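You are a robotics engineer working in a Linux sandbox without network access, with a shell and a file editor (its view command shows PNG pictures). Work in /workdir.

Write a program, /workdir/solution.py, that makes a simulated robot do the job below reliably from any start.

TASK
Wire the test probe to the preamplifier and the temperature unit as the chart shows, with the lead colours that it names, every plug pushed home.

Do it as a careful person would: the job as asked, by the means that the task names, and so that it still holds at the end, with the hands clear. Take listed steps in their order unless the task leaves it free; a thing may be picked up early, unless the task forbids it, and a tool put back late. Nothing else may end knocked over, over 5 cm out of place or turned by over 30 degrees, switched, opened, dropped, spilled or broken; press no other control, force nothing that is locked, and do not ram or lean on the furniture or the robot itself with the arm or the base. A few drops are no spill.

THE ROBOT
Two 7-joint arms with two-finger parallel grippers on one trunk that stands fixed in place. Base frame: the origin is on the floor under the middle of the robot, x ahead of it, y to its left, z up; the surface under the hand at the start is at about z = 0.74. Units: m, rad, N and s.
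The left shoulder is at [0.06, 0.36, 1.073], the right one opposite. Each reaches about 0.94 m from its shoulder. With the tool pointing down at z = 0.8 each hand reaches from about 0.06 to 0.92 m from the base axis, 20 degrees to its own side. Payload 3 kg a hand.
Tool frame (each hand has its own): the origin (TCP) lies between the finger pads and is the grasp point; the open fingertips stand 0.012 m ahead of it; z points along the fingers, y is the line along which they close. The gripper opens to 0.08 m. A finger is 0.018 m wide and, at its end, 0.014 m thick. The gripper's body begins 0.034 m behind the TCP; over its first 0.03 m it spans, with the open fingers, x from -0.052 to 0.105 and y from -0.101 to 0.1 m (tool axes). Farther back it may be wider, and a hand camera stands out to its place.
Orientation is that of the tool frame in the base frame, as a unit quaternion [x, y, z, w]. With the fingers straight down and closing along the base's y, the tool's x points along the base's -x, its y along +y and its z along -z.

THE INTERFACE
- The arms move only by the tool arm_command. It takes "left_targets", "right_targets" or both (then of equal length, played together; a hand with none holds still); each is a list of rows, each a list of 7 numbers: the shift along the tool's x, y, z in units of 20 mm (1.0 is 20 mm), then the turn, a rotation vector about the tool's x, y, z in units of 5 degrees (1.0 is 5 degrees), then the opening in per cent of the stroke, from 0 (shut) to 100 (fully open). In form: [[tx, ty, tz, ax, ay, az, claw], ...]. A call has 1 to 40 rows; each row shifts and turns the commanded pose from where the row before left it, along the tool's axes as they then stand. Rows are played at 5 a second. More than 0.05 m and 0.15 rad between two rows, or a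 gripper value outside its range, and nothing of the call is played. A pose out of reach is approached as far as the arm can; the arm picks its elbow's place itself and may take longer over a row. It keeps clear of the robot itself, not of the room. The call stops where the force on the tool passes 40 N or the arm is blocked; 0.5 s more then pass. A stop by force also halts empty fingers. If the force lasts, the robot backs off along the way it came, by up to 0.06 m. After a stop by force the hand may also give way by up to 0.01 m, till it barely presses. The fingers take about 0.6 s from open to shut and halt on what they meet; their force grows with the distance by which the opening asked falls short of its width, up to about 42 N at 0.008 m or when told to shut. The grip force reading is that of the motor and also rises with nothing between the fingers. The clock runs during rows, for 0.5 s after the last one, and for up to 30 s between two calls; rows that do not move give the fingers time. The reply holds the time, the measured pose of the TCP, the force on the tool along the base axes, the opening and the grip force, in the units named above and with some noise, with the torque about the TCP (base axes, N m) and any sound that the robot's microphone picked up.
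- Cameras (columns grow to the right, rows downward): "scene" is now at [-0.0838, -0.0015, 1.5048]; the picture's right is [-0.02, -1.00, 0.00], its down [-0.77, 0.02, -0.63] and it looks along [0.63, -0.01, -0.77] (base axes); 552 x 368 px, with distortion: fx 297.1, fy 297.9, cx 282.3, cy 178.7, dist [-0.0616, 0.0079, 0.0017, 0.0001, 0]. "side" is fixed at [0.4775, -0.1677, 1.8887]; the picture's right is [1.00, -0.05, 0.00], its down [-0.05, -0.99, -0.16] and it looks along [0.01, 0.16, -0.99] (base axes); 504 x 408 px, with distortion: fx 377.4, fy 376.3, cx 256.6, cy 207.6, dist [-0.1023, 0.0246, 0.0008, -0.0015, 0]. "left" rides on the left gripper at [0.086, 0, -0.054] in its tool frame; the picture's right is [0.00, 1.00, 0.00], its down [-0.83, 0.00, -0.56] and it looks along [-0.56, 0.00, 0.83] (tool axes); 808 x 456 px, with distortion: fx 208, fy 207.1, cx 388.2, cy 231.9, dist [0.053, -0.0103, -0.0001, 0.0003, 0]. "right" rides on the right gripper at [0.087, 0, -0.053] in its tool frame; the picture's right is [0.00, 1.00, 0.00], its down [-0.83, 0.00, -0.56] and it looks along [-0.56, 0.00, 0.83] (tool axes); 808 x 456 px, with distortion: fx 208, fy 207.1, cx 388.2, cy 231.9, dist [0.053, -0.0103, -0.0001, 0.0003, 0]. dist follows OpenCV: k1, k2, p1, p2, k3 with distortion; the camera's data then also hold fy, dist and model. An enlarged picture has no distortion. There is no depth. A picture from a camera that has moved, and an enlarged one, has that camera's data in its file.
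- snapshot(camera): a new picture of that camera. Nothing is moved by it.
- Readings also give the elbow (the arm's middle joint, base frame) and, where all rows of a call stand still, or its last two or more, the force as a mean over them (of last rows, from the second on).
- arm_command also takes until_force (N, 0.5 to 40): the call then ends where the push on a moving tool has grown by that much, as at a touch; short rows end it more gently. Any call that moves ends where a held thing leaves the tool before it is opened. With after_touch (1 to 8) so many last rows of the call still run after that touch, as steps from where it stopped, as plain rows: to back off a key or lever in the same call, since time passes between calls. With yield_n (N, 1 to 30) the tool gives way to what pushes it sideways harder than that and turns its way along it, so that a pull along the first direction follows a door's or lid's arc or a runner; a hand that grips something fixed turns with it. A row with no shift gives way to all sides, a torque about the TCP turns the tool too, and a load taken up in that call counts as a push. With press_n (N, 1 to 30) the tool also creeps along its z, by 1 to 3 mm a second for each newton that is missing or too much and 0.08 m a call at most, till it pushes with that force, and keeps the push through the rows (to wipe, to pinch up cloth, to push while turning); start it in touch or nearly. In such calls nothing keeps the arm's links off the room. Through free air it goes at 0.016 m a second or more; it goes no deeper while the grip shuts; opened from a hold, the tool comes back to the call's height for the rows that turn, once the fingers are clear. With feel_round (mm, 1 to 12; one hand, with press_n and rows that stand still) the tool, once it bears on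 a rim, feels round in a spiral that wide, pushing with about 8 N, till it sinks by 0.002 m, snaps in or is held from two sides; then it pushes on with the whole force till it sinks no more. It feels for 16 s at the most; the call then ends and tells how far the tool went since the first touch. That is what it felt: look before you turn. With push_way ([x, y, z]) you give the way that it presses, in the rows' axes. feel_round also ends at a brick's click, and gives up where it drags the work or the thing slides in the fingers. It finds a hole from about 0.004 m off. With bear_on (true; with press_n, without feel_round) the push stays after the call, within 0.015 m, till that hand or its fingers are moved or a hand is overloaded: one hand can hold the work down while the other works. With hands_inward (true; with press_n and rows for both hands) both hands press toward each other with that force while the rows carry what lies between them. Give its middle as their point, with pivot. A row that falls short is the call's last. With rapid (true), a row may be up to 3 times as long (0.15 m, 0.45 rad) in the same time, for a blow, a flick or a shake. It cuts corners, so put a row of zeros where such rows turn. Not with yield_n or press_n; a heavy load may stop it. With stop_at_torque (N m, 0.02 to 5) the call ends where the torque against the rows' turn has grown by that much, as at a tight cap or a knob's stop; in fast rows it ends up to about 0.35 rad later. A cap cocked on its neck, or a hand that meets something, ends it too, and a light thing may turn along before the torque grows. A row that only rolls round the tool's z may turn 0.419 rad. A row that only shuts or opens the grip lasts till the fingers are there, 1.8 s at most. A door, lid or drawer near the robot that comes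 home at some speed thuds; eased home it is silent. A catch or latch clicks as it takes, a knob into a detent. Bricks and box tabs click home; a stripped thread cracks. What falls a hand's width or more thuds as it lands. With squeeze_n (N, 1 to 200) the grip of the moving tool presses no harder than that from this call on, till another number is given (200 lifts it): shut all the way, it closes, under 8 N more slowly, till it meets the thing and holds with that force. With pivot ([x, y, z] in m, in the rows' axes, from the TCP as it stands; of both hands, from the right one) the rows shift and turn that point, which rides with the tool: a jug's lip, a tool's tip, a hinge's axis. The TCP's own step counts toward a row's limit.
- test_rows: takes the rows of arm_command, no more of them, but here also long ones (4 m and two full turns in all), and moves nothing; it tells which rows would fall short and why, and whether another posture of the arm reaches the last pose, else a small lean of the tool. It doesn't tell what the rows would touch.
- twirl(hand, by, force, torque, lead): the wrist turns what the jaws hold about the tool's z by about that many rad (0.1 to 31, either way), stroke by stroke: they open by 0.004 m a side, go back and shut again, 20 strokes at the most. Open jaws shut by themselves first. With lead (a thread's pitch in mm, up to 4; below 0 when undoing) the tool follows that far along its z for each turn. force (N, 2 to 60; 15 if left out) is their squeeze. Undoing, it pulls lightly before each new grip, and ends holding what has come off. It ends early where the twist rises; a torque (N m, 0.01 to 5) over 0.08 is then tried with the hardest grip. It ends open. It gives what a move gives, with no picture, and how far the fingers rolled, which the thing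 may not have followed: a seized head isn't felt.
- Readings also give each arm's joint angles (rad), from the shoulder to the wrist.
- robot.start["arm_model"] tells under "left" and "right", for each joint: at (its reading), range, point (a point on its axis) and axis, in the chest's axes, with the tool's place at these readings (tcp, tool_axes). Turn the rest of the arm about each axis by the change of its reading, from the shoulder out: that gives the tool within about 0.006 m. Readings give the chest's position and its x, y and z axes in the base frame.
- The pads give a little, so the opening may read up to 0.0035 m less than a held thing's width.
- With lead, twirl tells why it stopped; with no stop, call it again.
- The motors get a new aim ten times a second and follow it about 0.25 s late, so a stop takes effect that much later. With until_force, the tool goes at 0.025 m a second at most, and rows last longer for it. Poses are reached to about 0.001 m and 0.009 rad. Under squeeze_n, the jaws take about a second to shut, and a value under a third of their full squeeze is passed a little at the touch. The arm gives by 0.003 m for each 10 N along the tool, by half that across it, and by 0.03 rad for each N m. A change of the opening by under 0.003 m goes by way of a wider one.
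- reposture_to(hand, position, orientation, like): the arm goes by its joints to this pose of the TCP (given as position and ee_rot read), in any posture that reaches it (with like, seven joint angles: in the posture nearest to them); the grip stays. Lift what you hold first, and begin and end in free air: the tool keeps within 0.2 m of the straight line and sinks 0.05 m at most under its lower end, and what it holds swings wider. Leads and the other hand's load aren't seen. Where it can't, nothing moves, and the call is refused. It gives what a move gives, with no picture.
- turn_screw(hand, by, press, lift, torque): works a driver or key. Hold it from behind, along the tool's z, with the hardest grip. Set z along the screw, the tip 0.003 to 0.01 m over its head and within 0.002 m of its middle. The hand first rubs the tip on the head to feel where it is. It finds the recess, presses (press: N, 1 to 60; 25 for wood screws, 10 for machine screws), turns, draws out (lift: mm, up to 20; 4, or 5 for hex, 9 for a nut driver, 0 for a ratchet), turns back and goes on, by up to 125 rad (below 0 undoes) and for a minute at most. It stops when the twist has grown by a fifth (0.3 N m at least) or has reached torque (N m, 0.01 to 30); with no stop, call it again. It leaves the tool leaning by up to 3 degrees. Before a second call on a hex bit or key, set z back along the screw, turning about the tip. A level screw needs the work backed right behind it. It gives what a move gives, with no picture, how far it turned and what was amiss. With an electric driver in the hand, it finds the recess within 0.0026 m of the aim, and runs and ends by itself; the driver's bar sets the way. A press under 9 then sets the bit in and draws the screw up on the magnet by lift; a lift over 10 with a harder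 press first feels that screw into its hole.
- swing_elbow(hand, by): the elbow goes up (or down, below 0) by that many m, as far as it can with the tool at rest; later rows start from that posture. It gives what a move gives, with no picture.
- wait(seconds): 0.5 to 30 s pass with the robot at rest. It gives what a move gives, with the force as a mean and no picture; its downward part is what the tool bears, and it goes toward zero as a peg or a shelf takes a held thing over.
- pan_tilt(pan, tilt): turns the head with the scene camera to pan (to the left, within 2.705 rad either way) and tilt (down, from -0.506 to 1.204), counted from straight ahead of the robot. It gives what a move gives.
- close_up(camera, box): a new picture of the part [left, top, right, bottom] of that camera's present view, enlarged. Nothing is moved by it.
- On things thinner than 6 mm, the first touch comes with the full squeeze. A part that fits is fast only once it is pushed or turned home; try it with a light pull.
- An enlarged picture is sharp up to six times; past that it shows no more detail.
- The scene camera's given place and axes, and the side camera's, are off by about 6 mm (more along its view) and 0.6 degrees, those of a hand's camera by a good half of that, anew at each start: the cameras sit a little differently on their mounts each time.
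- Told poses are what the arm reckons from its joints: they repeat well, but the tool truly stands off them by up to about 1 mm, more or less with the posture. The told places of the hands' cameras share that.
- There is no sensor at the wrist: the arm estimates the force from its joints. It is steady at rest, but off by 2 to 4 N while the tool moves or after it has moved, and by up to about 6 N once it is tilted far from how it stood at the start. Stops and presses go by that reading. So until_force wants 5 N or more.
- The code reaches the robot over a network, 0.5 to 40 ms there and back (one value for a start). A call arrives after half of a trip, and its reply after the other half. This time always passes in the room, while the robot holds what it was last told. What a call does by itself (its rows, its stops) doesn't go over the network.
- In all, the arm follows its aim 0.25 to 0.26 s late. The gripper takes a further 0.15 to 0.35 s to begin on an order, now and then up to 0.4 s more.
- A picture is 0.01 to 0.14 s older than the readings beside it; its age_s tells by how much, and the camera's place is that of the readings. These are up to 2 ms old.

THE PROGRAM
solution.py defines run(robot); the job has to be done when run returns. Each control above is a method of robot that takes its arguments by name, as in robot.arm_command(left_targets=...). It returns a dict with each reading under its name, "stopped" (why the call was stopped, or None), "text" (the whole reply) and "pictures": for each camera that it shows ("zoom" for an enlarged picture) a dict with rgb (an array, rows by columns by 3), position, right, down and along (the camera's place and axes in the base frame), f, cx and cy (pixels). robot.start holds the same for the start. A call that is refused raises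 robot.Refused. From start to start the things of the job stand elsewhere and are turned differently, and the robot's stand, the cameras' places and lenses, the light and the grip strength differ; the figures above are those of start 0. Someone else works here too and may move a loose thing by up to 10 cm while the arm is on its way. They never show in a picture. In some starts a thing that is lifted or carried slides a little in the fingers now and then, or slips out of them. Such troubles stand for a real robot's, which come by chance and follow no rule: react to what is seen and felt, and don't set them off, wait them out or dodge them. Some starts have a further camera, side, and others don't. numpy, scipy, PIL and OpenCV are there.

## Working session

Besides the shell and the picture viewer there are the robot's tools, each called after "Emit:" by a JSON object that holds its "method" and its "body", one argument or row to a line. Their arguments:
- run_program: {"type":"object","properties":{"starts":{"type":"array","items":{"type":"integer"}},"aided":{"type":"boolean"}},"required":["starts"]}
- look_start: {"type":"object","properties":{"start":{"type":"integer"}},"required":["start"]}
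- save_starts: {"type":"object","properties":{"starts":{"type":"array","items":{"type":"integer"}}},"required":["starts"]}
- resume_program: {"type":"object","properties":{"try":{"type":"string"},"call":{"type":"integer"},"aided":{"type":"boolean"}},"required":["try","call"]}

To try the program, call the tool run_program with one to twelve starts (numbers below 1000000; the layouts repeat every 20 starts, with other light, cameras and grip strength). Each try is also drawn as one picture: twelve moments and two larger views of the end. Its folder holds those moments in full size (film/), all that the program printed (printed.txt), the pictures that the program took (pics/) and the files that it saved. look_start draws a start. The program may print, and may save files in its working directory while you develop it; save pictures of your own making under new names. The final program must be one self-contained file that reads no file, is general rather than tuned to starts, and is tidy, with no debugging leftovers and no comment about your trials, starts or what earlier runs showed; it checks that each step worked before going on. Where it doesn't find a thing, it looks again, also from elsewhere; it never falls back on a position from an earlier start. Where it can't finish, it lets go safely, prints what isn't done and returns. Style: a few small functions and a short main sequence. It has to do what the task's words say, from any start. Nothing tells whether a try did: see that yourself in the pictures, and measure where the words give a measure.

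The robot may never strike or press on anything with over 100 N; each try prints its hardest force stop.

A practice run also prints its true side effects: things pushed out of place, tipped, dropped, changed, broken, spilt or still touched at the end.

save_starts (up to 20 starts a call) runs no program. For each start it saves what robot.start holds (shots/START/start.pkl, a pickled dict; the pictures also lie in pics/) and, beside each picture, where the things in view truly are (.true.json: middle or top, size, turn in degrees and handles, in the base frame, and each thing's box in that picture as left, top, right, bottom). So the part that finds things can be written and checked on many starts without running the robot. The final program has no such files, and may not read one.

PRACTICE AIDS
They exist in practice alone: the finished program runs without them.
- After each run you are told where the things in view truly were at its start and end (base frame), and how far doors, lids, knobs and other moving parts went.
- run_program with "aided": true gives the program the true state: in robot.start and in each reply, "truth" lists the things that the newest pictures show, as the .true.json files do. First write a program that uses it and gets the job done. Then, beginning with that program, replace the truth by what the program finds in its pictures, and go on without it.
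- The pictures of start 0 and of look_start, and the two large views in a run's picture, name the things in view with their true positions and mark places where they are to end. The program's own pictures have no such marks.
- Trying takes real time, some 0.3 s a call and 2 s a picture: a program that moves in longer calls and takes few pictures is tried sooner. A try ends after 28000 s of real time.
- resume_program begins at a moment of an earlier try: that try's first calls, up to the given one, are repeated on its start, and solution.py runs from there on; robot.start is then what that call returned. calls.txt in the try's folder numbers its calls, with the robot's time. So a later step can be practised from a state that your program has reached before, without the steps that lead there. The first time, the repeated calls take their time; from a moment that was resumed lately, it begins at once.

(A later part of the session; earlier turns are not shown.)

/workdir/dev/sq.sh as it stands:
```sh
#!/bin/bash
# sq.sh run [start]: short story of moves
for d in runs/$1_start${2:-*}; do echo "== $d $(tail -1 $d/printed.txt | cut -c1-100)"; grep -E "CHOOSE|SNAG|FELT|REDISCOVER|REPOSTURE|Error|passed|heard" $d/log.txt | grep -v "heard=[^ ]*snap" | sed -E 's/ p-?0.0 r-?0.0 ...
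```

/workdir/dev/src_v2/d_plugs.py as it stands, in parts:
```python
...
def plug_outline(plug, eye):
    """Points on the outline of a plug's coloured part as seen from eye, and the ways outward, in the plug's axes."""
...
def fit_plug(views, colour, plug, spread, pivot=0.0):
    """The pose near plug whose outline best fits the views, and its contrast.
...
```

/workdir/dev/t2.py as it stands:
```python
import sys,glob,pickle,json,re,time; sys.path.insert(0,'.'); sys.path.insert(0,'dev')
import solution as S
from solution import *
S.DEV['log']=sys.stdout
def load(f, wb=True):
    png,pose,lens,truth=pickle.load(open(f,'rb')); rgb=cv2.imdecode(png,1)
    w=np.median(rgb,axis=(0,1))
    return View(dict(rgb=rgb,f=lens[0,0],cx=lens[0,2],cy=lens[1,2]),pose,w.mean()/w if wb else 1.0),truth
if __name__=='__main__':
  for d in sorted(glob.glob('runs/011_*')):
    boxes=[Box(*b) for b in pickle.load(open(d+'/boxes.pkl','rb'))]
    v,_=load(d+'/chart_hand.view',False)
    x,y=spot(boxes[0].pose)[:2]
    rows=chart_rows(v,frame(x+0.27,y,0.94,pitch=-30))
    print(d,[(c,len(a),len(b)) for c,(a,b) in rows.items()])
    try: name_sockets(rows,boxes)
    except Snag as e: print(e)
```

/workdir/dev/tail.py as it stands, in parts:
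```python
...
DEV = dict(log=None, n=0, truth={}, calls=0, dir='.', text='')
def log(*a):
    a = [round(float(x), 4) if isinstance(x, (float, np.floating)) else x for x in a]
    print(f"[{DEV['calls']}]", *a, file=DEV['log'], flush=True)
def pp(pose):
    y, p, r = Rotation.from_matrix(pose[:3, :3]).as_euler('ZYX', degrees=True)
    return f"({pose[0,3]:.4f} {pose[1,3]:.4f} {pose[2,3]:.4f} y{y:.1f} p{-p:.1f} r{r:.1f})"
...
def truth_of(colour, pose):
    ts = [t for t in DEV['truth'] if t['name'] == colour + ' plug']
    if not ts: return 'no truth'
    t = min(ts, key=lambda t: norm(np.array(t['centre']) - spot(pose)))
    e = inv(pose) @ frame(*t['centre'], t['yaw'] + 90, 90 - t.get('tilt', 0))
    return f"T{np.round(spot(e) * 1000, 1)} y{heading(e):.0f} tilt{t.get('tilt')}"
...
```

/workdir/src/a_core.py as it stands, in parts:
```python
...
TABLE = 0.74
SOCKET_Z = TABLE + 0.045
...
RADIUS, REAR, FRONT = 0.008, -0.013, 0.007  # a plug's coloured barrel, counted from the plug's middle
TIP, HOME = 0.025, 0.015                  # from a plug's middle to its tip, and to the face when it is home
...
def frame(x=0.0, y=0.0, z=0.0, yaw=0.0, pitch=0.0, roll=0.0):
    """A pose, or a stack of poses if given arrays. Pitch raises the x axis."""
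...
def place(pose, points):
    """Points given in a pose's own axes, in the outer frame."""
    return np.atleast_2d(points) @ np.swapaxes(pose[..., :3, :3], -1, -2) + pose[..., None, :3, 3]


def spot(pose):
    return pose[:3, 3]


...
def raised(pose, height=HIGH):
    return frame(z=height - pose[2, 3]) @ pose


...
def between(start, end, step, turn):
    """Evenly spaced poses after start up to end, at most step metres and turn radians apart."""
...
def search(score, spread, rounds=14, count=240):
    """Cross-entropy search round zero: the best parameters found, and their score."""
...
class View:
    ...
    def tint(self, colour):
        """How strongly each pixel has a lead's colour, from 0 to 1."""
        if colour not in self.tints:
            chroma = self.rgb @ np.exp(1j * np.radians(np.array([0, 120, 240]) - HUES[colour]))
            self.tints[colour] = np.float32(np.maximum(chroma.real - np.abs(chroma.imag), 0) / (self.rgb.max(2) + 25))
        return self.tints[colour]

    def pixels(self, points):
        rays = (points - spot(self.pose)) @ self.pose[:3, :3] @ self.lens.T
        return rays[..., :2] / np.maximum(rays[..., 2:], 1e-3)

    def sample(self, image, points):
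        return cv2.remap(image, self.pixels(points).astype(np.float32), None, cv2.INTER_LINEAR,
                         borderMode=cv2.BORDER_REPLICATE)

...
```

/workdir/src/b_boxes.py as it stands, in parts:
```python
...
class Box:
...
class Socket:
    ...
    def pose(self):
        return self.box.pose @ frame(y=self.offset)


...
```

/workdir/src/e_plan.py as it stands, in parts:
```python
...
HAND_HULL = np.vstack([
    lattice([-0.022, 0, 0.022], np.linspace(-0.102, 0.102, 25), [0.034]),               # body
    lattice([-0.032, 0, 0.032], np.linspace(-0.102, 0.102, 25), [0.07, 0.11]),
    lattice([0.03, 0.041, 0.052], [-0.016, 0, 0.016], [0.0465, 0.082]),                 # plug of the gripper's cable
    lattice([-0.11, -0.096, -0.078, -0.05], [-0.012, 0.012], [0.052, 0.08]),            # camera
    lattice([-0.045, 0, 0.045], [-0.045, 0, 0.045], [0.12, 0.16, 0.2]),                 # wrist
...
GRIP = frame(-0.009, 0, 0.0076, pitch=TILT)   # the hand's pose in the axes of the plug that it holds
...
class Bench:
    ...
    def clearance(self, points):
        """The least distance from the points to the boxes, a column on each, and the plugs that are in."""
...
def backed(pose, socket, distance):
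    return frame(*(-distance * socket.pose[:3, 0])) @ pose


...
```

```bash
cd /workdir && cat > dev/peaks.py <<'E'
import sys,re,glob
for d in sorted(glob.glob(f'runs/{sys.argv[1]}_start*')):
    out=[];cur=None
    for l in open(d+'/log.txt'):
        if 'CHOOSE' in l: col=l.split()[5][0]
        if 'STANCE' in l: roll=float(re.search(r' r(-?[\d.]+)\)',l).group(1))
        if 'SIGHT' in l: cur=[]; out.append((col,roll,cur))
        m=re.match(r'\[\d+\] push (\S+) (\S+) \[(.*)\] ?(.*)',l)
        if m: cur.append((float(m.group(1)),float(m.group(2)),m.group(4)))
    s=''
    for col,roll,c in out:
        if not c: continue
        k=[i for i,x in enumerate(c) if 'snap' in x[2]]
        pre=c[:k[0]+1] if k else c
        pk=max(pre,key=lambda x:x[1])
        s+=f" {col}{'R' if abs(roll)>3 else ''}:{pk[1]:.0f}@{pk[0]:.0f}"+(f"s{c[k[0]][0]:.0f}" if k else 'X')
    print(d[5:],s)
E
python3 dev/peaks.py 016; pl(){ awk -v a=$2 -v b=$3 '{n=substr($1,2)+0} n>=a&&n<=b' runs/$1/log.txt | grep -E "push|SIGHT|FELT|stopped" | sed -E 's/^\[[0-9]+\] push //; s/ +$//; s/\[ +/[/; s/ +/ /g; s/SIGHT.*true in hand/\nSIGHT/; s/.*t=.*F=(\[[^]]*\]).*stopped.*/STOP\1/' | tr '\n' ';' | cut -c1-1000; echo; echo; }; pl 016_start8 70 200; dev/sq.sh 016 4 | grep -v REPO; dev/sq.sh 016 7| grep -v REPO; dev/sq.sh 016 9| grep -v REPO
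```

```text
016_start10  r:11@4s1 rR:17@5X rR:18@2X rR:20@-4X rR:15@-4X y:10@4s-1 y:11@1s1 b:9@4s-1 b:9@0s-0 gR:12@-4X gR:13@-5X rR:18@6X rR:16@3X rR:22@2X rR:19@2X g:17@-2s-4 gR:13@1s-2
016_start11  r:10@5s1 rR:15@-0s-0 y:8@14s5 y:8@6s3 b:11@5s2 b:9@5s2 g:9@3s0 gR:9@8s5
016_start4  r:9@5s1 r:11@5s2 y:9@10s2 y:11@3s-1 b:20@5X b:22@3X b:9@4s1 b:11@4s1 gR:11@1X gR:12@-4X g:11@6s3 gR:12@1s1
016_start5  rR:20@-4X rR:11@-6X y:11@3s0 y:10@4s1 b:11@5s2 b:10@4s1 rR:18@2X rR:19@0X g:10@4s2 g:10@6s2 r:11@4s-0
016_start6  r:9@5s1 rR:19@-4X rR:18@-5X rR:18@4X rR:20@-3X rR:18@-1X rR:17@-5X y:10@4s0 y:9@3s-0 rR:19@1X rR:20@-0X b:11@4s0 b:10@7s3 rR:21@-0X rR:17@1X g:10@3s-1 gR:14@4s-1
016_start7  rR:16@6X rR:18@2X y:7@-1s-1 y:8@5s1 g:15@2X g:11@0X g:10@2s-1 g:11@4s1 rR:19@-2X rR:16@5s1 r:11@6s3 b:10@4s0 b:10@3s0
016_start8  rR:13@2s2 r:9@0s-3 y:10@4s1 y:11@4s0 b:12@4s1 b:10@4s0 g:12@6s2 gR:11@3s-0
016_start9  r:7@5s2 r:9@4s-0 y:12@5s2 y:10@5s1 b:10@5s1 b:10@4s0 g:11@2s-1 g:11@6s2
[77] ;SIGHT T[1. 0.1 -0.4] y-0 tilt92;15.1 0.0 [0. 0.];12.9 -0.9 [-0.9 -0.2];11.3 0.1 [-1.1 0.7];9.7 0.2 [-1. 1.];8.1 2.2 [-2.1 1. ];7.0 4.4 [0.1 1.2];5.6 8.5 [-0.5 2.1];5.3 9.2 [-0.6 2.1];4.2 9.4 [-1. 1.8];3.9 11.6 [1. 1.9];3.3 11.7 [-2.1 2.1];2.2 12.8 [0.1 2. ] snap;[125] ;SIGHT T[-3.9 -0.5 -0.3] y-1 tilt93;15.5 0.0 [0. 0.];13.1 -0.8 [0.7 -0.3];11.0 -0.3 [0.1 0. ];9.5 -1.1 [0.4 0.9];7.6 -0.8 [-0.4 0.8];5.5 -0.8 [0.7 0.7];3.8 1.5 [-0.8 -2.4];2.6 4.6 [0.4 -1.7];1.3 7.1 [-1.8 -1.3];0.7 8.1 [-0.7 -1.1];0.4 9.3 [-0.8 -1. ];-1.5 9.1 [-1.8 -1.5];-2.3 9.2 [-1.4 -1.7];-3.1 8.5 [-0.9 -1.2] snap;-3.8 9.5 [-0.5 -0.8];-3.8 11.3 [-0.5 1.2];[183] ;SIGHT T[0.7 0.1 -0.4] y0 tilt90;15.4 0.0 [0. 0.];12.9 -0.1 [0.4 -0.7];10.9 0.0 [-0.1 -1.4];8.9 0.9 [-0.7 -2.7];7.8 2.3 [-0.2 -2. ];6.6 4.9 [-0.2 -0.8];5.5 6.1 [-0.2 -0.1];5.0 7.6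 [-0.6 -0.1];4.5 9.5 [-0.4 0.3];2.9 8.3 [0.3 0.3];1.7 8.6 [-0.1 0.7];1.1 8.3 [1.2 0.6] snap;0.1 8.1 [1.4 0.7];0.0 12.4 [2.1 1.6];


== runs/016_start4 wired 10 moves 2 snags
[56] CHOOSE -0.144 right Grasp red (0.539 -0.133 y2.9) (0.574 -0.288)
[111] CHOOSE -3.071 right Grasp red (0.491 -0.143 y27.5) (0.585 -0.159)
[162] CHOOSE 0.253 right Grasp yellow (0.519 -0.083 y2.6) (0.584 -0.109)
[191] FELT rip_force: 41.6
[212] CHOOSE -2.737 left Grasp yellow (0.466 0.098 y70.9) skew -30 (0.573 0.204)
[263] CHOOSE 0.282 left Grasp blue (0.503 0.312 y4.5) (0.568 0.154)
[327] SNAG the plug did not go in
[345] CHOOSE 0.986 left Grasp blue (0.387 -0.052 y-56.0) skew 15 (0.568 0.154)
[398] CHOOSE -1.842 right Grasp blue (0.445 -0.128 y-56.8) clutter 0.018 (0.584 -0.059)
[462] CHOOSE 2.941 right Grasp green (0.454 -0.429 y-12.3) skew -30 (0.584 -0.009)
[535] SNAG the plug did not go in
[551] CHOOSE 1.005 left Grasp green (0.396 -0.086 y-44.5) (0.564 0.104)
[604] CHOOSE -2.034 left Grasp green (0.414 -0.072 y-69.8) clutter 0.003 (0.585 -0.009)
== runs/016_start7 wired 12 moves 4 snags
[58] CHOOSE 0.204 left Grasp red (0.526 0.200 y-9.7) (0.601 -0.163)
[91]    t=149.0 l (0.571 -0.156 0.790 y-24.3 p22.8 r16.1) w=0.014 stopped in row 3 (left hand): the force on the tool passed its l
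[109]    t=167.0 l (0.575 -0.156 0.789 y-24.6 p23.4 r16.1) w=0.014 stopped in row 3 (left hand): the force on the tool passed its 
[118] SNAG the plug did not go in
[132] CHOOSE 0.425 left Grasp yellow (0.496 0.019 y-6.0) (0.588 0.293)
[184] CHOOSE -2.931 left Grasp yellow (0.499 0.068 y-45.0) (0.596 -0.013)
[236] CHOOSE 0.682 right Grasp green (0.515 -0.219 y-22.1) (0.590 0.085)
[266] FELT t the tool's z of: [1.92, -5.236]
[312] SNAG the plug did not go in
[328] CHOOSE 0.974 right Grasp red (0.516 -0.009 y23.5) skew -15 clutter 0.006 (0.599 -0.163)
[340] SNAG something is in the way of the fingers
[354] CHOOSE 1.339 left Grasp green (0.501 0.173 y60.1) skew -15 (0.583 0.194)
[411] CHOOSE -1.790 left Grasp green (0.478 0.101 y-65.2) skew -15 (0.590 0.086)
[465] CHOOSE 2.106 right Grasp red (0.485 0.004 y-19.3) clutter 0.037 (0.599 -0.163)
[495] FELT ol's z of: [2.793, -5.934]
[517] SNAG the right arm did not arrive (stopped in row 3 (right hand): force
[534] CHOOSE 2.126 right Grasp red (0.484 -0.066 y85.2) skew -30 (0.604 -0.165)
[588] CHOOSE -1.494 right Grasp red (0.446 -0.054 y43.5) (0.600 -0.064)
[705] CHOOSE 4.634 left Grasp blue (0.450 0.251 y21.1) skew 15 clutter 0.086 (0.586 0.243)
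[761] CHOOSE -2.493 left Grasp blue (0.430 0.037 y-69.9) clutter 0.006 (0.597 0.036)
== runs/016_start9 wired 9 moves 1 snags
[56] CHOOSE -0.246 right Grasp red (0.443 -0.122 y2.8) (0.582 -0.321)
[108] CHOOSE -3.021 right Grasp red (0.444 -0.153 y46.5) (0.581 -0.193)
[161] CHOOSE 0.144 right Grasp yellow (0.445 -0.056 y25.6) (0.577 -0.143)
[213] CHOOSE -2.438 left Grasp yellow (0.435 -0.005 y90.8) skew -30 (0.559 0.156)
[262] CHOOSE 0.233 left Grasp blue (0.493 0.220 y-7.7) (0.563 0.106)
[315] CHOOSE -3.010 right Grasp blue (0.460 -0.097 y-41.3) (0.573 -0.094)
[367] CHOOSE 1.914 right Grasp green (0.449 -0.487 y-15.7) skew 30 (0.570 -0.044)
[373] SNAG the plug is no longer there
[387] CHOOSE 1.399 right Grasp green (0.482 -0.359 y-14.7) skew -15 clutter 0.003 (0.570 -0.044)
[442] CHOOSE -2.271 left Grasp green (0.439 0.131 y63.3) skew -15 (0.569 0.056)
```

```bash
cd /workdir && cat > dev/pl.sh <<'E'
#!/bin/bash
awk -v a=$2 -v b=$3 '{n=substr($1,2)+0} n>=a&&n<=b' runs/${1/\//_start}/log.txt | grep -E "push|SIGHT|FELT|stopped|STANCE|MEASURE|FLAT" | sed -E 's/^\[[0-9]+\] push //; s/ +$//; s/\[ +/[/; s/ +/ /g; s/SIGHT \(([^)]*)\) ([0-9.]+) true in hand/\nSIGHT \1 sc \2/; s/.*t=.*F=(\[[^]]*\]).*stopped.*/STOP\1/; s/(MEASURE|FLAT) \([-0-9. ]* (0\.7[0-9]*) y[-0-9.]* (p[-0-9.]*) r[-0-9.]*\)/\1 \2 \3/' | tr '\n' ';' | cut -c1-${W:-1300}; echo; echo
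E
chmod +x dev/pl.sh; dev/pl.sh 016/4 263 327; dev/pl.sh 016/4 462 535;  dev/pl.sh 016/7 236 312; dev/pl.sh 016/7 465 517; dev/pl.sh 016/4 162 200; grep -A22 "FELT" runs/016_start4/log.txt | grep -E "stopped|felt|went|sank|snap" | cut -c1-300 | head -5
```

```text
[269] MEASURE 0.7487 p-3.1 0.3801 clutter 0.0 T[1. -0.2 -0.6] y-0 tilt90;[269] FLAT 0.7480 p-0.0 0.3736 T[0.2 -0.2 0. ] y-0 tilt90;[281] STANCE (0.5447 0.1569 0.7927 y-5.3 p23.0 r0.0) 0.0063;[284] ;SIGHT 0.0000 0.0000 -0.0042 y0.0 p3.9 r-0.0 sc 0.2662 T[2.3 0.4 -4.6] y1 tilt96;15.0 0.0 [0. 0.];13.2 0.1 [-0.5 -0.7];11.0 0.8 [-0.9 -0.8];9.9 2.4 [-1.3 -2. ];8.5 5.4 [-0.5 -0.8];8.0 7.8 [0.3 -2.1];7.6 9.9 [0.6 -2. ];7.4 10.7 [0.9 -1.9];6.6 12.9 [1.1 -2.6];6.4 13.4 [1.5 -1.9];5.9 15.1 [1.7 -2.1];5.6 18.4 [2.4 -1.1];5.1 20.3 [0.7 -1.1];[302] ;SIGHT 0.0001 0.0000 -0.0033 y-0.0 p9.4 r0.0 sc 0.2864 T[1.9 -0.2 -4.3] y2 tilt101;14.9 0.0 [0. 0.];13.0 -0.5 [0.3 -0.4];10.7 -0.8 [0.5 -0.6];9.4 0.6 [0. -0.1];7.7 0.0 [-0.8 -0.3];6.6 3.9 [0.6 0.4];6.1 6.7 [0.6 0.9];5.4 9.7 [1.3 1.2];5.4 9.5 [1.5 1.6];5.0 11.8 [1.6 1.7];4.6 14.1 [2.2 0.6];4.2 17.1 [2.5 0.7];4.1 17.6 [2.6 0.2];3.9 19.5 [0.9 0.2];3.4 21.9 [2.9 -0.5];STOP[1.7 -1.4 2.9];


[468] MEASURE 0.7478 p-2.3 0.3137 clutter 0.0 T[0.8 0.5 0.2] y1 tilt90;[468] FLAT 0.7480 p-0.0 0.3077 T[0.9 0.4 0. ] y0 tilt90;[480] STANCE (0.5611 -0.0116 0.7922 y-6.2 p22.2 r16.2) 0.0022;[483] ;SIGHT -0.0000 0.0000 0.0009 y0.0 p1.9 r-0.0 sc 0.2536 T[-1. 0.1 0.6] y-0 tilt91;15.2 0.0 [0. 0.];13.5 -0.0 [0.2 -0.4];11.5 0.1 [0.1 -0.8];9.4 -0.0 [0.8 -0.5];7.5 -0.1 [-0.5 -1.4];6.2 1.3 [-0.1 -0.1];5.4 5.9 [-0.9 0.2];4.7 7.2 [-2. 0.7];3.1 6.3 [-1.4 0.8];2.9 8.8 [-1.4 1. ];2.7 9.4 [-1.4 0.7];1.0 8.5 [0.6 0.3];0.9 10.9 [-0.3 2.4];0.5 10.3 [0.3 1.7];-1.8 6.6 [2.5 2.7];-2.0 10.5 [-0.2 2.2];-3.7 8.6 [1.9 1.3];-3.8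 9.3 [2.5 2.1];-5.1 9.2 [0.5 2.4];[507] ;SIGHT 0.0000 -0.0000 0.0002 y-0.0 p-3.4 r0.0 sc 0.2447 T[-1.4 0.6 0.2] y1 tilt86;15.5 0.0 [0. 0.];13.6 0.5 [0. 0.8];11.7 0.3 [0.3 1.1];8.9 1.2 [-0.1 0.7];7.2 1.3 [-0.1 1. ];5.5 1.7 [0.4 0.9];3.7 2.3 [0.6 0.4];1.5 2.0 [0.2 0.7];0.8 4.8 [0.1 0.8];0.6 8.9 [-1.5 1.3];0.5 11.3 [-2. 1.6];-1.9 5.6 [4.4 1. ];-3.1 8.1 [3.8 -0.3];-3.5 9.9 [1.8 0.2];-4.0 11.7 [0.9 0.4];-4.2 12.3 [0.8 0.3];-5.7 11.7 [2.1 0.1];


[242] MEASURE 0.7472 p1.2 0.3354 clutter 0.0 T[-3.7 -0.7 0.8] y0 tilt90;[242] FLAT 0.7480 p-0.0 0.33 T[-2.9 -0.7 0. ] y-0 tilt90;[254] STANCE (0.5669 0.0856 0.7931 y3.1 p23.0 r-0.0) 0.0063;[257] ;SIGHT -0.0000 0.0000 0.0005 y-0.0 p10.9 r-0.0 sc 0.2407 T[-1.6 -1.1 0.1] y-0 tilt99;14.4 0.0 [0. 0.];12.5 -0.1 [-0.5 -0.6];10.6 0.1 [-0.3 -0.3];9.0 2.0 [-0.5 -0.4];8.9 5.4 [0.1 -1.2];8.7 11.1 [-1.1 -0.9];STOP[-2.2 0.6 0.2];[266] FELT t the tool's z of: [1.92, -5.236];3.2 2.4 [1.2 -1.8];3.2 6.9 [-0.7 0.1];3.2 9.7 [-1.5 0.9];3.1 11.9 [-2.3 1.5];2.6 12.5 [-1.2 -0.1];2.0 14.7 [-0.3 1.2];0.9 13.2 [0.8 -0.8];-1.8 9.8 [1.9 -0.1];-1.8 11.0 [1.9 -0.1];-2.4 12.1 [1.7 -0.4];-4.7 8.3 [1.9 -0.8];-4.8 11.0 [0.7 -0.4];-5.1 12.4 [0.6 -0.2];[281] ;SIGHT -0.0000 0.0000 0.0000 y-0.0 p10.4 r0.0 sc 0.238 T[-1.5 -2. 0.2] y0 tilt98;14.8 0.0 [0. 0.];13.1 0.9 [0.5 0.4];11.1 0.8 [0.7 0.8];9.0 1.9 [-1.1 2.4];7.7 3.4 [-2.2 2.2];7.0 7.0 [-2. 2.9];6.7 8.2 [-2.1 3.1];6.3 10.6 [-2.6 3.5];6.2 11.2 [-2.8 3.8];4.7 9.1 [-0.3 0.9];3.4 8.4 [0.5 0.5];3.4 9.1 [1. 0.3];2.9 10.0 [0.8 0.7];1.4 9.4 [1.2 0.8];1.4 10.7 [0.4 1.5];0.5 11.3 [0.5 1.5];-0.7 10.2 [2.5 0.8];-1.6 10.2 [2.7 1.2];-2.6 11.1 [2. 0.9];-4.1 9.4 [3.1 0.4];-5.3 10.0 [3.5 0.8];STOP[1. -0.3 2.6];


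[471] MEASURE 0.7488 p-5.2 0.4538 clutter 0.0926 T[-2.5 -0.8 -0. ] y2 tilt83;[471] FLAT 0.7480 p-0.0 0.4344 T[-3.4 -0.7 1. ] y1 tilt83;[483] STANCE (0.5815 -0.1605 0.7931 y-24.1 p22.2 r16.2) 0.0022;[486] ;SIGHT -0.0000 0.0000 -0.0016 y0.0 p-2.0 r-0.0 sc 0.3482 T[-3.3 -0.7 -2.2] y2 tilt84;14.8 0.0 [0. 0.];13.1 -0.6 [-1.3 -0.1];10.7 -0.1 [-2.1 -0.4];9.0 1.5 [-2.3 -0.5];8.9 5.7 [-2.9 0.1];8.8 8.7 [-2.5 0.1];STOP[-2.1 1. 2.4];[495] FELT ol's z of: [2.793, -5.934];2.3 2.8 [-2.1 0.2];2.3 7.2 [-3.5 0.8];2.2 10.1 [-2.6 0.9];2.2 12.8 [-3.2 1.4];2.2 12.9 [-1.5 0.8];2.2 15.0 [-2.8 1.4];2.1 17.1 [-2.9 1.9];1.1 17.5 [-2.2 1.9];-0.3 17.2 [1.2 -0.3];-0.3 18.6 [0.5 1.2];-2.0 17.2 [1.2 1.1];-2.1 18.8 [1.5 -0.2];-3.6 17.7 [0.9 0.9];-4.1 17.8 [1.9 -0.8];-6.6 16.4 [1.7 0.3];STOP[-9.1 1.9 3.2];STOP[-4.7 -0.5 5.8];STOP[-3.8 -1.5 3.2];STOP[-0.9 3.9 -1.4];STOP[-1.2 3.6 3.3];[517] SNAG the right arm did not arrive (stopped in row 3 (right hand): the force on the tool changed by as much as was asked; the commanded pose now lies on the row's line, as far along as the tool got);


[168] MEASURE 0.7481 p-1.7 0.4749 clutter 0.0 T[0.1 -0.3 -0. ] y-1 tilt90;[168] FLAT 0.7480 p-0.0 0.4734 T[0. -0.3 0. ] y-1 tilt90;[180] STANCE (0.5606 -0.1098 0.7930 y0.1 p23.0 r0.0) 0.0063;[183] ;SIGHT 0.0000 0.0000 -0.0017 y-0.0 p6.3 r-0.0 sc 0.3882 T[4.8 0.5 -2.5] y2 tilt101;14.9 0.0 [0. 0.];12.9 -0.0 [0.2 -0.1];11.9 2.6 [0.5 -0.9];10.4 5.4 [0.1 -0.9];9.8 9.1 [-0.9 0. ];[191] FELT rip_force: 41.6;4.5 4.4 [1.6 -2.1];2.9 6.2 [0.3 -1.8];2.4 6.1 [0.6 -0.4] snap;1.5 8.3 [0.2 -0.4];1.4 11.2 [-0.8 0. ];


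the right tool went since the first touch: [0.0054, -0.0004, 0.0057]
[193]    t=334.1 r (0.5582 -0.1104 0.7985 y-1.2 p22.7 r2.3) err=[-0.9 -0.3  0.5] F=[-7.3  1.9 -1.9] w=0.0144 q=[0.0, 0.5, 0.3, 2.2, -1.5, 0.2, 1.7]  heard=snap
[193] push 2.4 6.1 [ 0.6 -0.4] snap
```

```bash
cd /workdir && cat > dev/t12.py <<'E'
import sys; sys.path.insert(0,'dev')
from t2 import *
ims=[]
for f in sys.argv[1:]:
    run,n=f.split(':'); f=glob.glob(f"runs/{run.replace('/','_start')}/sight{n}_*.view")[0]
    v,(truth,nom)=load(f,False); colour=re.search(r'_([a-z]+)\.view',f).group(1); S.DEV['truth']=truth
    c=v.pixels(place(nom,[-0.005,0,0]))[0].astype(int); r=int(v.lens[0,0]*0.19)
    pad=lambda im: cv2.copyMakeBorder(im,r,r,r,r,cv2.BORDER_CONSTANT)[c[1]:c[1]+2*r,c[0]+r//4:c[0]+2*r-r//4][::-1,::-1]
    a=cv2.resize(pad(np.clip(v.rgb*1.4,0,255).astype(np.uint8)),(210,280)); t=cv2.resize(pad(np.uint8(np.clip(v.tint(colour)*400,0,255))),(210,280))
    im=np.vstack([a,cv2.cvtColor(t,cv2.COLOR_GRAY2RGB)]).copy(); cv2.putText(im,run+':'+n+' '+truth_of(colour,nom).split()[-1],(2,14),0,0.45,(255,0,255),1); ims.append(im)
cv2.imwrite('v/m.jpg',np.hstack(ims)[...,::-1])
E
python3 dev/t12.py 015/0:322 015/2:218 015/2:504 016/7:486 016/4:284 016/4:183
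```

```text
(no output)
```

View /workdir/v/m.jpg

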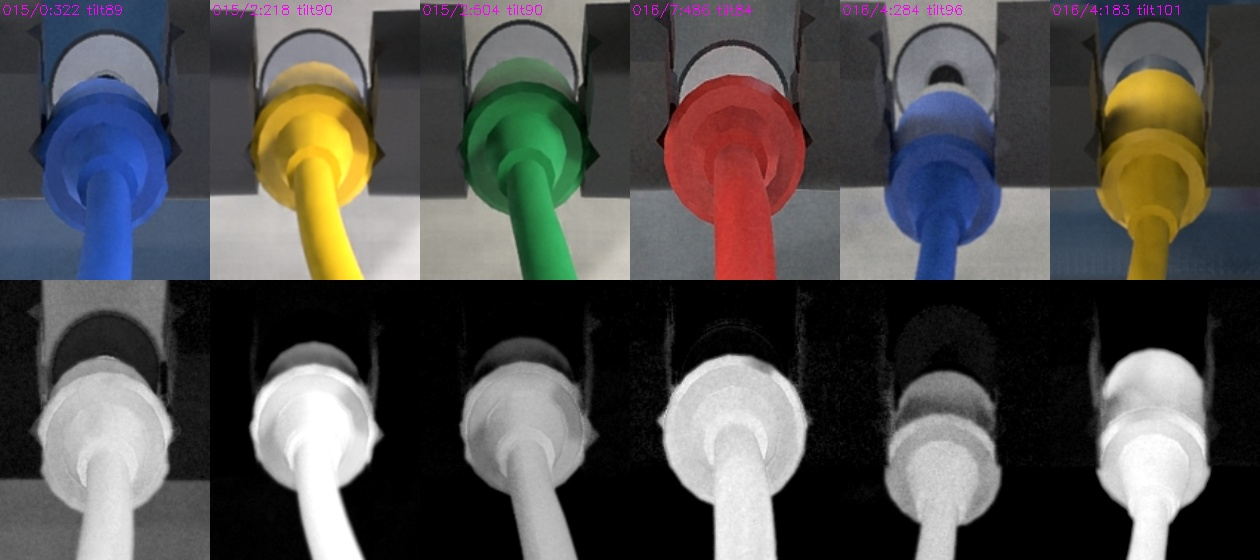

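```bash
cd /workdir && cat > dev/t13.py <<'E'
import sys; sys.path.insert(0,'dev')
from t2 import *
data=[]
for f in sorted(glob.glob('runs/01[56]_*/sight*.view')):
    v,(truth,nom)=load(f,False); colour=re.search(r'_([a-z]+)\.view',f).group(1)
    ts=[t for t in truth if t['name']==colour+' plug']
    if not ts: continue
    t=min(ts,key=lambda t:norm(np.array(t['centre'])-spot(nom)))
    if abs(nom[2,1])>0.05: continue
    e=spot(inv(nom)@frame(*t['centre'])); p=t['tilt']-90-np.degrees(np.arcsin(nom[2,0]))
    if abs(p)>20: continue
    data.append((f,v,colour,nom,e,p,v.tint(colour).copy()))
print(len(data))
for name,fn,sp in [('lin',lambda t:t,[0,0,0.002,0,3]),('clip.2',lambda t:np.minimum(t,0.2),[0,0,0.002,0,3]),('clip.12',lambda t:np.minimum(t,0.12),[0,0,0.002,0,3]),('sqrt',lambda t:np.sqrt(t+0.01),[0,0,0.002,0,3]),('clip.2x',lambda t:np.minimum(t,0.2),[0.002,0,0.002,0,3]),('sqrtx',lambda t:np.sqrt(t+0.01),[0.002,0,0.002,0,3])]:
    E=[]
    for f,v,colour,nom,e,p,t in data:
        v.tints[colour]=np.float32(fn(t))
        plug,sc=fit_plug([v],colour,nom,sp); s=inv(nom)@plug
        pm=np.degrees(np.arcsin(s[2,0]))
        E.append((pm-p,(s[2,3]+TIP*s[2,0]-e[2]-TIP*np.sin(np.radians(p)))*1000,(s[0,3]-e[0])*1000,sc,p,pm))
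    E=np.array(E)
    print(name,'pitch',E[:,0].mean().round(1),E[:,0].std().round(1),np.percentile(E[:,0],[0,5,95,100]).round(1),'tip',E[:,1].mean().round(1),E[:,1].std().round(1),np.percentile(E[:,1],[0,5,95,100]).round(1),'x',E[:,2].mean().round(1),E[:,2].std().round(1),'sc',E[:,3].min().round(2),flush=True)
    print('   big:',[(round(a),round(b)) for a,b in E[np.abs(E[:,4])>3.5][:,4:]])
E
python3 dev/t13.py
```

```text
85
lin pitch -2.3 4.6 [-27.2 -10.    1.4   6.9] tip -1.1 2.9 [-18.2  -6.2   0.9   1.7] x -0.4 1.4 sc 0.18
   big: [(4, 2), (7, 4), (5, 4), (14, 20), (4, 2), (5, 5), (7, 8), (-5, -4), (9, -18), (5, 4), (11, 6), (6, 3), (11, 10), (5, -1), (5, 3), (5, 2), (9, 11), (8, 10)]
clip.2 pitch 0.1 3.4 [-13.7  -7.4   3.7   6.7] tip 0.5 1.5 [-6.6 -2.4  2.1  3.8] x -0.3 1.4 sc 0.04
   big: [(4, 3), (7, 4), (5, 4), (14, 14), (4, 4), (5, 5), (7, 2), (-5, -2), (9, 11), (5, 4), (11, 10), (6, 5), (11, 11), (5, -5), (5, 3), (5, -9), (9, 12), (8, 11)]
clip.12 pitch -0.8 7.0 [-29.5 -22.3   4.3   6.8] tip 0.3 2.3 [-12.2  -5.3   2.2   3.3] x -0.3 1.4 sc 0.02
   big: [(4, 3), (7, 5), (5, 5), (14, 14), (4, 5), (5, 6), (7, -19), (-5, -2), (9, 12), (5, 5), (11, 10), (6, 5), (11, 12), (5, -5), (5, 4), (5, -25), (9, 13), (8, 12)]
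sqrt pitch -0.7 4.4 [-27.7  -7.    2.8   7.5] tip -0.1 2.6 [-18.4  -2.1   1.6   2.6] x -0.4 1.4 sc 0.21
   big: [(4, 2), (7, 4), (5, 4), (14, 21), (4, 3), (5, 5), (7, 7), (-5, -3), (9, -18), (5, 4), (11, 7), (6, 4), (11, 10), (5, -1), (5, 3), (5, 2), (9, 12), (8, 10)]
clip.2x pitch -4.3 5.1 [-22.7 -18.6   0.9   1.7] tip -0.7 2.0 [-9.5 -5.2  0.9  1.5] x -4.8 3.1 sc 0.05
   big: [(4, -1), (7, 8), (5, 4), (14, 15), (4, -2), (5, 4), (7, 4), (-5, -8), (9, 8), (5, 0), (11, 12), (6, 6), (11, 11), (5, -6), (5, 3), (5, -13), (9, 6), (8, 4)]
sqrtx pitch -3.1 5.1 [-20.6 -17.7   1.9   6.9] tip -0.6 2.2 [-11.8  -6.1   0.9   1.5] x -3.7 4.2 sc 0.22
   big: [(4, 4), (7, 9), (5, 4), (14, 20), (4, 0), (5, 5), (7, 9), (-5, -8), (9, -11), (5, 10), (11, 13), (6, 6), (11, 11), (5, -1), (5, 5), (5, 5), (9, 7), (8, 4)]
```

```bash
cd /workdir && python3 - <<'E'
s=open('dev/t13.py').read()
i=s.index("for name,fn,sp in")
s=s[:i]+'''
def fit2(v,img,nom,gaps):
    img=cv2.GaussianBlur(np.float32(img),(0,0),1)
    zs,ps=np.meshgrid(np.arange(-0.008,0.0051,0.00025),np.arange(-12,25,1.0))
    poses=nom@frame(REAR)@frame(0,0,zs.ravel(),0,ps.ravel())@frame(-REAR)
    pts,ways=plug_outline(nom,spot(v.pose))
    sc=np.mean([(v.sample(img,place(poses,pts-g*ways))-v.sample(img,place(poses,pts+g*ways))).mean(1) for g in gaps],0)
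    return poses[np.argmax(sc)],sc.max()
for name,fn,gaps in [('log.04',lambda t:np.log(t+0.04),(0.0004,0.0008)),('log.08',lambda t:np.log(t+0.08),(0.0004,0.0008)),('log.02',lambda t:np.log(t+0.02),(0.0004,0.0008)),('log.04s',lambda t:np.log(t+0.04),(0.0003,)),('log.04w',lambda t:np.log(t+0.04),(0.0004,0.0008,0.0016))]:
    E=[]
    for f,v,colour,nom,e,p,t in data:
        plug,sc=fit2(v,fn(t),nom,gaps); s=inv(nom)@plug
        pm=np.degrees(np.arcsin(s[2,0]))
        E.append((pm-p,(s[2,3]+TIP*s[2,0]-e[2]-TIP*np.sin(np.radians(p)))*1000,(s[0,3]-e[0])*1000,sc,p,pm))
    E=np.array(E)
    print(name,'pitch',E[:,0].mean().round(1),E[:,0].std().round(1),np.percentile(E[:,0],[0,5,95,100]).round(1),'tip',E[:,1].mean().round(1),E[:,1].std().round(1),np.percentile(E[:,1],[0,5,95,100]).round(1),'sc',E[:,3].min().round(2),flush=True)
    print('   big:',[(round(a),round(b)) for a,b in E[np.abs(E[:,4])>3.5][:,4:]])
    print('   out:',[(d[0][5:].replace('_start','/').replace('/sight',':')[:-5],round(x[4]),round(x[5])) for d,x in zip(data,E) if abs(x[0]-E[:,0].mean())>4])
'''
open('dev/t13b.py','w').write(s)
E
python3 dev/t13b.py
```

```text
85
log.04 pitch 0.3 2.0 [-6.9 -2.9  3.3  5.8] tip 0.5 0.8 [-2.1 -0.6  1.8  2.9] sc 0.95
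   big: [(4, 3), (7, 3), (5, 4), (14, 13), (4, 4), (5, 5), (7, 8), (-5, -3), (9, 10), (5, 4), (11, 8), (6, 4), (11, 10), (5, 5), (5, 3), (5, 2), (9, 11), (8, 11)]
   out: [('015/2:411_blue', -3, 2), ('016/10:466_blue', 1, -6), ('016/10:518_blue', -1, 4), ('016/8:125_red', 3, 9), ('016/9:332_blue', 0, -6)]
log.08 pitch 0.1 1.9 [-6.3 -2.9  2.8  5.8] tip 0.4 0.8 [-2.1 -0.8  1.5  2.9] sc 0.8
   big: [(4, 3), (7, 3), (5, 4), (14, 13), (4, 3), (5, 5), (7, 8), (-5, -3), (9, 10), (5, 4), (11, 8), (6, 4), (11, 10), (5, 5), (5, 3), (5, 2), (9, 11), (8, 11)]
   out: [('015/2:411_blue', -3, 2), ('016/10:466_blue', 1, -5), ('016/8:125_red', 3, 9), ('016/9:332_blue', 0, -6)]
log.02 pitch 0.7 2.7 [-6.9 -2.9  3.9 15.9] tip 0.7 1.2 [-2.1 -0.6  2.1  8.8] sc 1.05
   big: [(4, 3), (7, 3), (5, 4), (14, 13), (4, 4), (5, 5), (7, 8), (-5, -3), (9, 10), (5, 5), (11, 9), (6, 4), (11, 11), (5, 5), (5, 3), (5, 2), (9, 12), (8, 11)]
   out: [('015/1:272_green', 7, 3), ('015/2:411_blue', -3, 2), ('016/10:466_blue', 1, -6), ('016/10:518_blue', -1, 4), ('016/11:278_blue', 0, 16), ('016/5:343_blue', -2, -6), ('016/8:125_red', 3, 9), ('016/9:332_blue', 0, -6)]
log.04s pitch 0.4 2.7 [-6.9 -3.5  3.5 14.9] tip 0.6 1.2 [-1.9 -1.4  1.8  8.4] sc 0.67
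   big: [(4, 2), (7, 3), (5, 4), (14, 11), (4, 3), (5, 6), (7, 8), (-5, -3), (9, 10), (5, 4), (11, 8), (6, 4), (11, 11), (5, 0), (5, 3), (5, 2), (9, 11), (8, 11)]
   out: [('015/2:411_blue', -3, 4), ('016/10:466_blue', 1, -6), ('016/11:278_blue', 0, 15), ('016/4:415_blue', 5, 0), ('016/5:343_blue', -2, -7), ('016/8:125_red', 3, 8), ('016/9:332_blue', 0, -5)]
log.04w pitch 0.0 2.5 [-7.5 -5.8  3.3  5.8] tip 0.4 1.0 [-2.8 -1.6  1.8  2.9] sc 1.09
   big: [(4, 3), (7, 3), (5, 4), (14, 14), (4, 4), (5, 5), (7, 8), (-5, -3), (9, 10), (5, 4), (11, 9), (6, 4), (11, 11), (5, -2), (5, 3), (5, 1), (9, 11), (8, 11)]
   out: [('015/0:322_blue', -1, -7), ('015/2:411_blue', -3, 1), ('016/10:466_blue', 1, -6), ('016/11:327_blue', 0, -7), ('016/4:415_blue', 5, -2), ('016/5:343_blue', -2, -7), ('016/8:125_red', 3, 9), ('016/9:332_blue', 0, -6)]
```

```bash
cd /workdir && ls shots | tr '\n' ' '; ls shots/0 shots/0/pics; cat > dev/t14.py <<'E'
import sys; sys.path.insert(0,'dev')
from t2 import *
def benches():
    for n in range(20):
        th={}
        for f in glob.glob(f'shots/{n}/**/*.true.json',recursive=True):
            j=json.load(open(f)); j=j if isinstance(j,list) else j.get('things',j)
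            for t in j: th[t['name']]=t
        try: boxes=[Box(frame(*th[k]['centre'][:2],SOCKET_Z,th[k]['yaw']+90)@frame(-0.075),c) for k,c in (('preamplifier',4),('test probe',4),('temperature unit',2))]
        except KeyError as e: print(n,'missing',e); continue
        p,q,t=boxes
        socks=[Socket(p,0.025,'yellow'),Socket(p,-0.025,'blue'),Socket(p,-0.075,'green'),Socket(q,0.075,'green'),Socket(q,0.025,'blue'),Socket(q,-0.025,'yellow'),Socket(q,-0.075,'red'),Socket(t,0.035,'red')]
        yield n,Bench([],boxes,socks)
def st(bench,socket,grip):
    def posed(roll): return socket.pose@frame(-HOME,roll=roll)@grip
    def room(roll):
        home=posed(roll); ready=backed(home,socket,0.022)
        way=[raised(ready),*between(raised(ready),ready,0.015,1),backed(home,socket,0.011),home]
        return min(bench.room(*way),place(home,HAND_HULL)[:,2].min()-TABLE-0.004)
    r=max(range(-40,41,2),key=lambda r:min(room(r),0.008)-0.00002*abs(r))
    return r,room(r)
if __name__=='__main__':
  for n,b in benches():
    out=''
    for i,s in enumerate(b.sockets):
        for o in b.sockets: o.wired=o is not s
        r,m=st(b,s,GRIP)
        if r or m<0.005:
            out+=f'  s{i}: '+'|'.join('%d %.1f'%((lambda x:(x[0],x[1]*1000))(st(b,s,g))) for g in (GRIP,frame(-0.013,0,0.0076,pitch=26),frame(-0.014,0,0.0078,pitch=28),frame(-0.012,0,0.0078,pitch=30)))
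    print(n,out)
E
python3 dev/t14.py
```

```text
0 1 10 11 12 13 14 15 16 17 18 19 2 3 4 5 6 7 8 9 shots/0:
pics
start.pkl

shots/0/pics:
000_left.json
000_left.png
000_left.true.json
000_right.json
000_right.png
000_right.true.json
000_scene.json
000_scene.png
000_scene.true.json
000_side.json
000_side.png
000_side.true.json
0   s2: -12 3.8|-14 4.5|-14 6.4|-14 5.3  s7: 18 0.3|18 2.4|20 5.1|20 5.6
1   s7: 12 3.8|12 5.5|12 8.0|12 8.0
2   s3: 6 5.0|0 10.1|0 12.3|0 11.8  s7: 12 3.8|12 5.5|14 7.2|14 8.0
3 
4   s3: 12 3.8|12 5.5|12 8.0|12 8.2
5   s7: 20 -1.5|24 1.6|28 4.9|28 5.2
6   s3: 14 2.8|14 4.5|12 6.5|12 6.0  s7: 24 -3.9|32 1.6|34 4.2|34 3.2
7   s7: 14 2.5|16 3.4|16 5.7|18 6.3
8   s3: 10 4.5|0 9.0|0 11.4|0 10.8  s7: 16 1.6|18 2.4|18 5.3|20 5.6
9   s2: -10 3.8|0 9.2|0 11.6|0 11.0
10 missing 'temperature unit'
11 missing 'test probe'
12   s2: -14 2.8|-14 4.5|-14 6.4|-14 5.3
13   s7: 14 2.8|0 5.3|12 8.0|14 8.0
14 missing 'preamplifier'
15 missing 'preamplifier'
16   s3: 12 3.8|0 8.4|0 10.8|0 10.2
17   s3: 14 2.4|14 4.3|14 6.4|14 5.3  s4: 2 5.9|4 9.0|2 8.8|2 8.4
18   s2: -12 3.8|-14 4.5|-14 6.4|-12 5.7  s7: 24 -3.9|28 1.6|34 4.9|34 5.2
19   s3: 12 2.8|12 5.5|12 8.0|12 8.3  s7: 26 -5.4|36 1.0|36 0.2|36 -0.8
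```

```bash
cd /workdir && cat > dev/t15.py <<'E'
import sys; sys.path.insert(0,'dev')
from t14 import *
for n,b in benches():
    if n not in (19,6,18): continue
    s=b.sockets[7]; print(n,[pp(x.pose) for x in b.boxes[1:]], pp(inv(s.pose)@b.boxes[1].pose@frame(y=-0.11)))
    for o in b.sockets: o.wired=o is not s
    g=frame(-0.014,0,0.0078,pitch=28)
    for r in (30,34,38,42):
        home=s.pose@frame(-HOME,roll=r)@g; ready=backed(home,s,0.022); o=''
        for name,p in (('up',raised(ready)),('mid',raised(ready,0.83)),('ready',ready),('home',home)):
            P=place(p,HAND_HULL); c=np.array([b.clearance(x[None]) for x in P]); o+=f' {name} {c.min()*1000:.1f}@{HAND_HULL[c.argmin()]}'
        print(' ',r,o,'table',round((place(home,HAND_HULL)[:,2].min()-TABLE)*1000,1))
E
python3 dev/t15.py; grep -h "align" runs/016_start10/log.txt | sed -n '2p;4p;6p'
```

```text
6 ['(0.5762 0.0182 0.7850 y-4.0 p-0.0 r0.0)', '(0.6261 -0.2006 0.7850 y-19.0 p-0.0 r0.0)'] (-0.0900 0.0494 0.0000 y15.0 p-0.0 r0.0)
  30  up 38.5@[ 0.009 -0.027 -0.011] mid 31.5@[-0.009  0.027 -0.011] ready 0.1@[-0.022   0.0765  0.034 ] home 3.6@[-0.022   0.0765  0.034 ] table 17.8
  34  up 38.3@[ 0.009 -0.027 -0.011] mid 32.1@[-0.009  0.027 -0.011] ready 4.2@[-0.022   0.0765  0.034 ] home 4.9@[0.052  0.     0.0465] table 10.8
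  38  up 38.1@[ 0.009 -0.027 -0.011] mid 32.9@[-0.009  0.027 -0.011] ready 9.6@[-0.022   0.0765  0.034 ] home 4.9@[0.052  0.     0.0465] table 3.9
  42  up 38.0@[ 0.009 -0.027 -0.011] mid 33.7@[-0.009  0.027 -0.011] ready 15.0@[-0.022   0.0765  0.034 ] home 4.9@[0.052  0.     0.0465] table -2.8
10 missing 'temperature unit'
11 missing 'test probe'
14 missing 'preamplifier'
15 missing 'preamplifier'
18 ['(0.6187 -0.1354 0.7850 y8.0 p-0.0 r0.0)', '(0.6615 -0.3525 0.7850 y-24.0 p-0.0 r0.0)'] (-0.0691 0.0526 0.0000 y32.0 p-0.0 r0.0)
  30  up 38.5@[ 0.009 -0.027 -0.011] mid 30.3@[-0.009  0.027 -0.011] ready 10.6@[0.     0.0765 0.034 ] home 2.6@[-0.022   0.0765  0.034 ] table 17.8
  34  up 38.3@[ 0.009 -0.027 -0.011] mid 30.8@[-0.009  0.027 -0.011] ready 15.8@[-0.022  0.085  0.034] home 4.9@[0.052  0.     0.0465] table 10.8
  38  up 38.1@[ 0.009 -0.027 -0.011] mid 31.5@[-0.009  0.027 -0.011] ready 20.0@[-0.022  0.085  0.034] home 4.9@[ 0.052  -0.016   0.0465] table 3.9
  42  up 38.0@[ 0.009 -0.027 -0.011] mid 32.3@[-0.009  0.027 -0.011] ready 24.3@[-0.022  0.085  0.034] home 4.9@[ 0.052  -0.016   0.0465] table -2.8
19 ['(0.6832 -0.1428 0.7850 y-4.0 p-0.0 r0.0)', '(0.7290 -0.3527 0.7850 y-23.0 p-0.0 r0.0)'] (-0.0884 0.0363 0.0000 y19.0 p-0.0 r0.0)
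  30  up 33.5@[-0.009  0.027 -0.011] mid 20.6@[-0.009  0.027 -0.011] ready -4.2@[-0.022  0.068  0.034] home -0.5@[-0.022  0.068  0.034] table 17.8
  34  up 35.6@[-0.009  0.027 -0.011] mid 21.2@[-0.009  0.027 -0.011] ready -1.2@[-0.022  0.068  0.034] home 3.4@[-0.022  0.068  0.034] table 10.8
  38  up 37.7@[-0.009  0.027 -0.011] mid 21.9@[-0.009  0.027 -0.011] ready 1.6@[-0.022  0.068  0.034] home 4.9@[0.052  0.     0.0465] table 3.9
  42  up 38.0@[ 0.009 -0.027 -0.011] mid 22.8@[-0.009  0.027 -0.011] ready 6.1@[-0.022  0.068  0.034] home 4.9@[ 0.052  -0.016   0.0465] table -2.8
[34] align 4 4 4 rms 0.0754 (0.5845 -0.0851 0.7851 y-0.2 p-0.0 r0.0)
[74] align 19 18 18 rms 0.0023 (0.5841 -0.0854 0.7858 y-0.1 p-0.0 r0.0)
[193] align 13 9 9 rms 0.0009 (0.6630 -0.2931 0.7851 y-10.1 p-0.0 r0.0)
```

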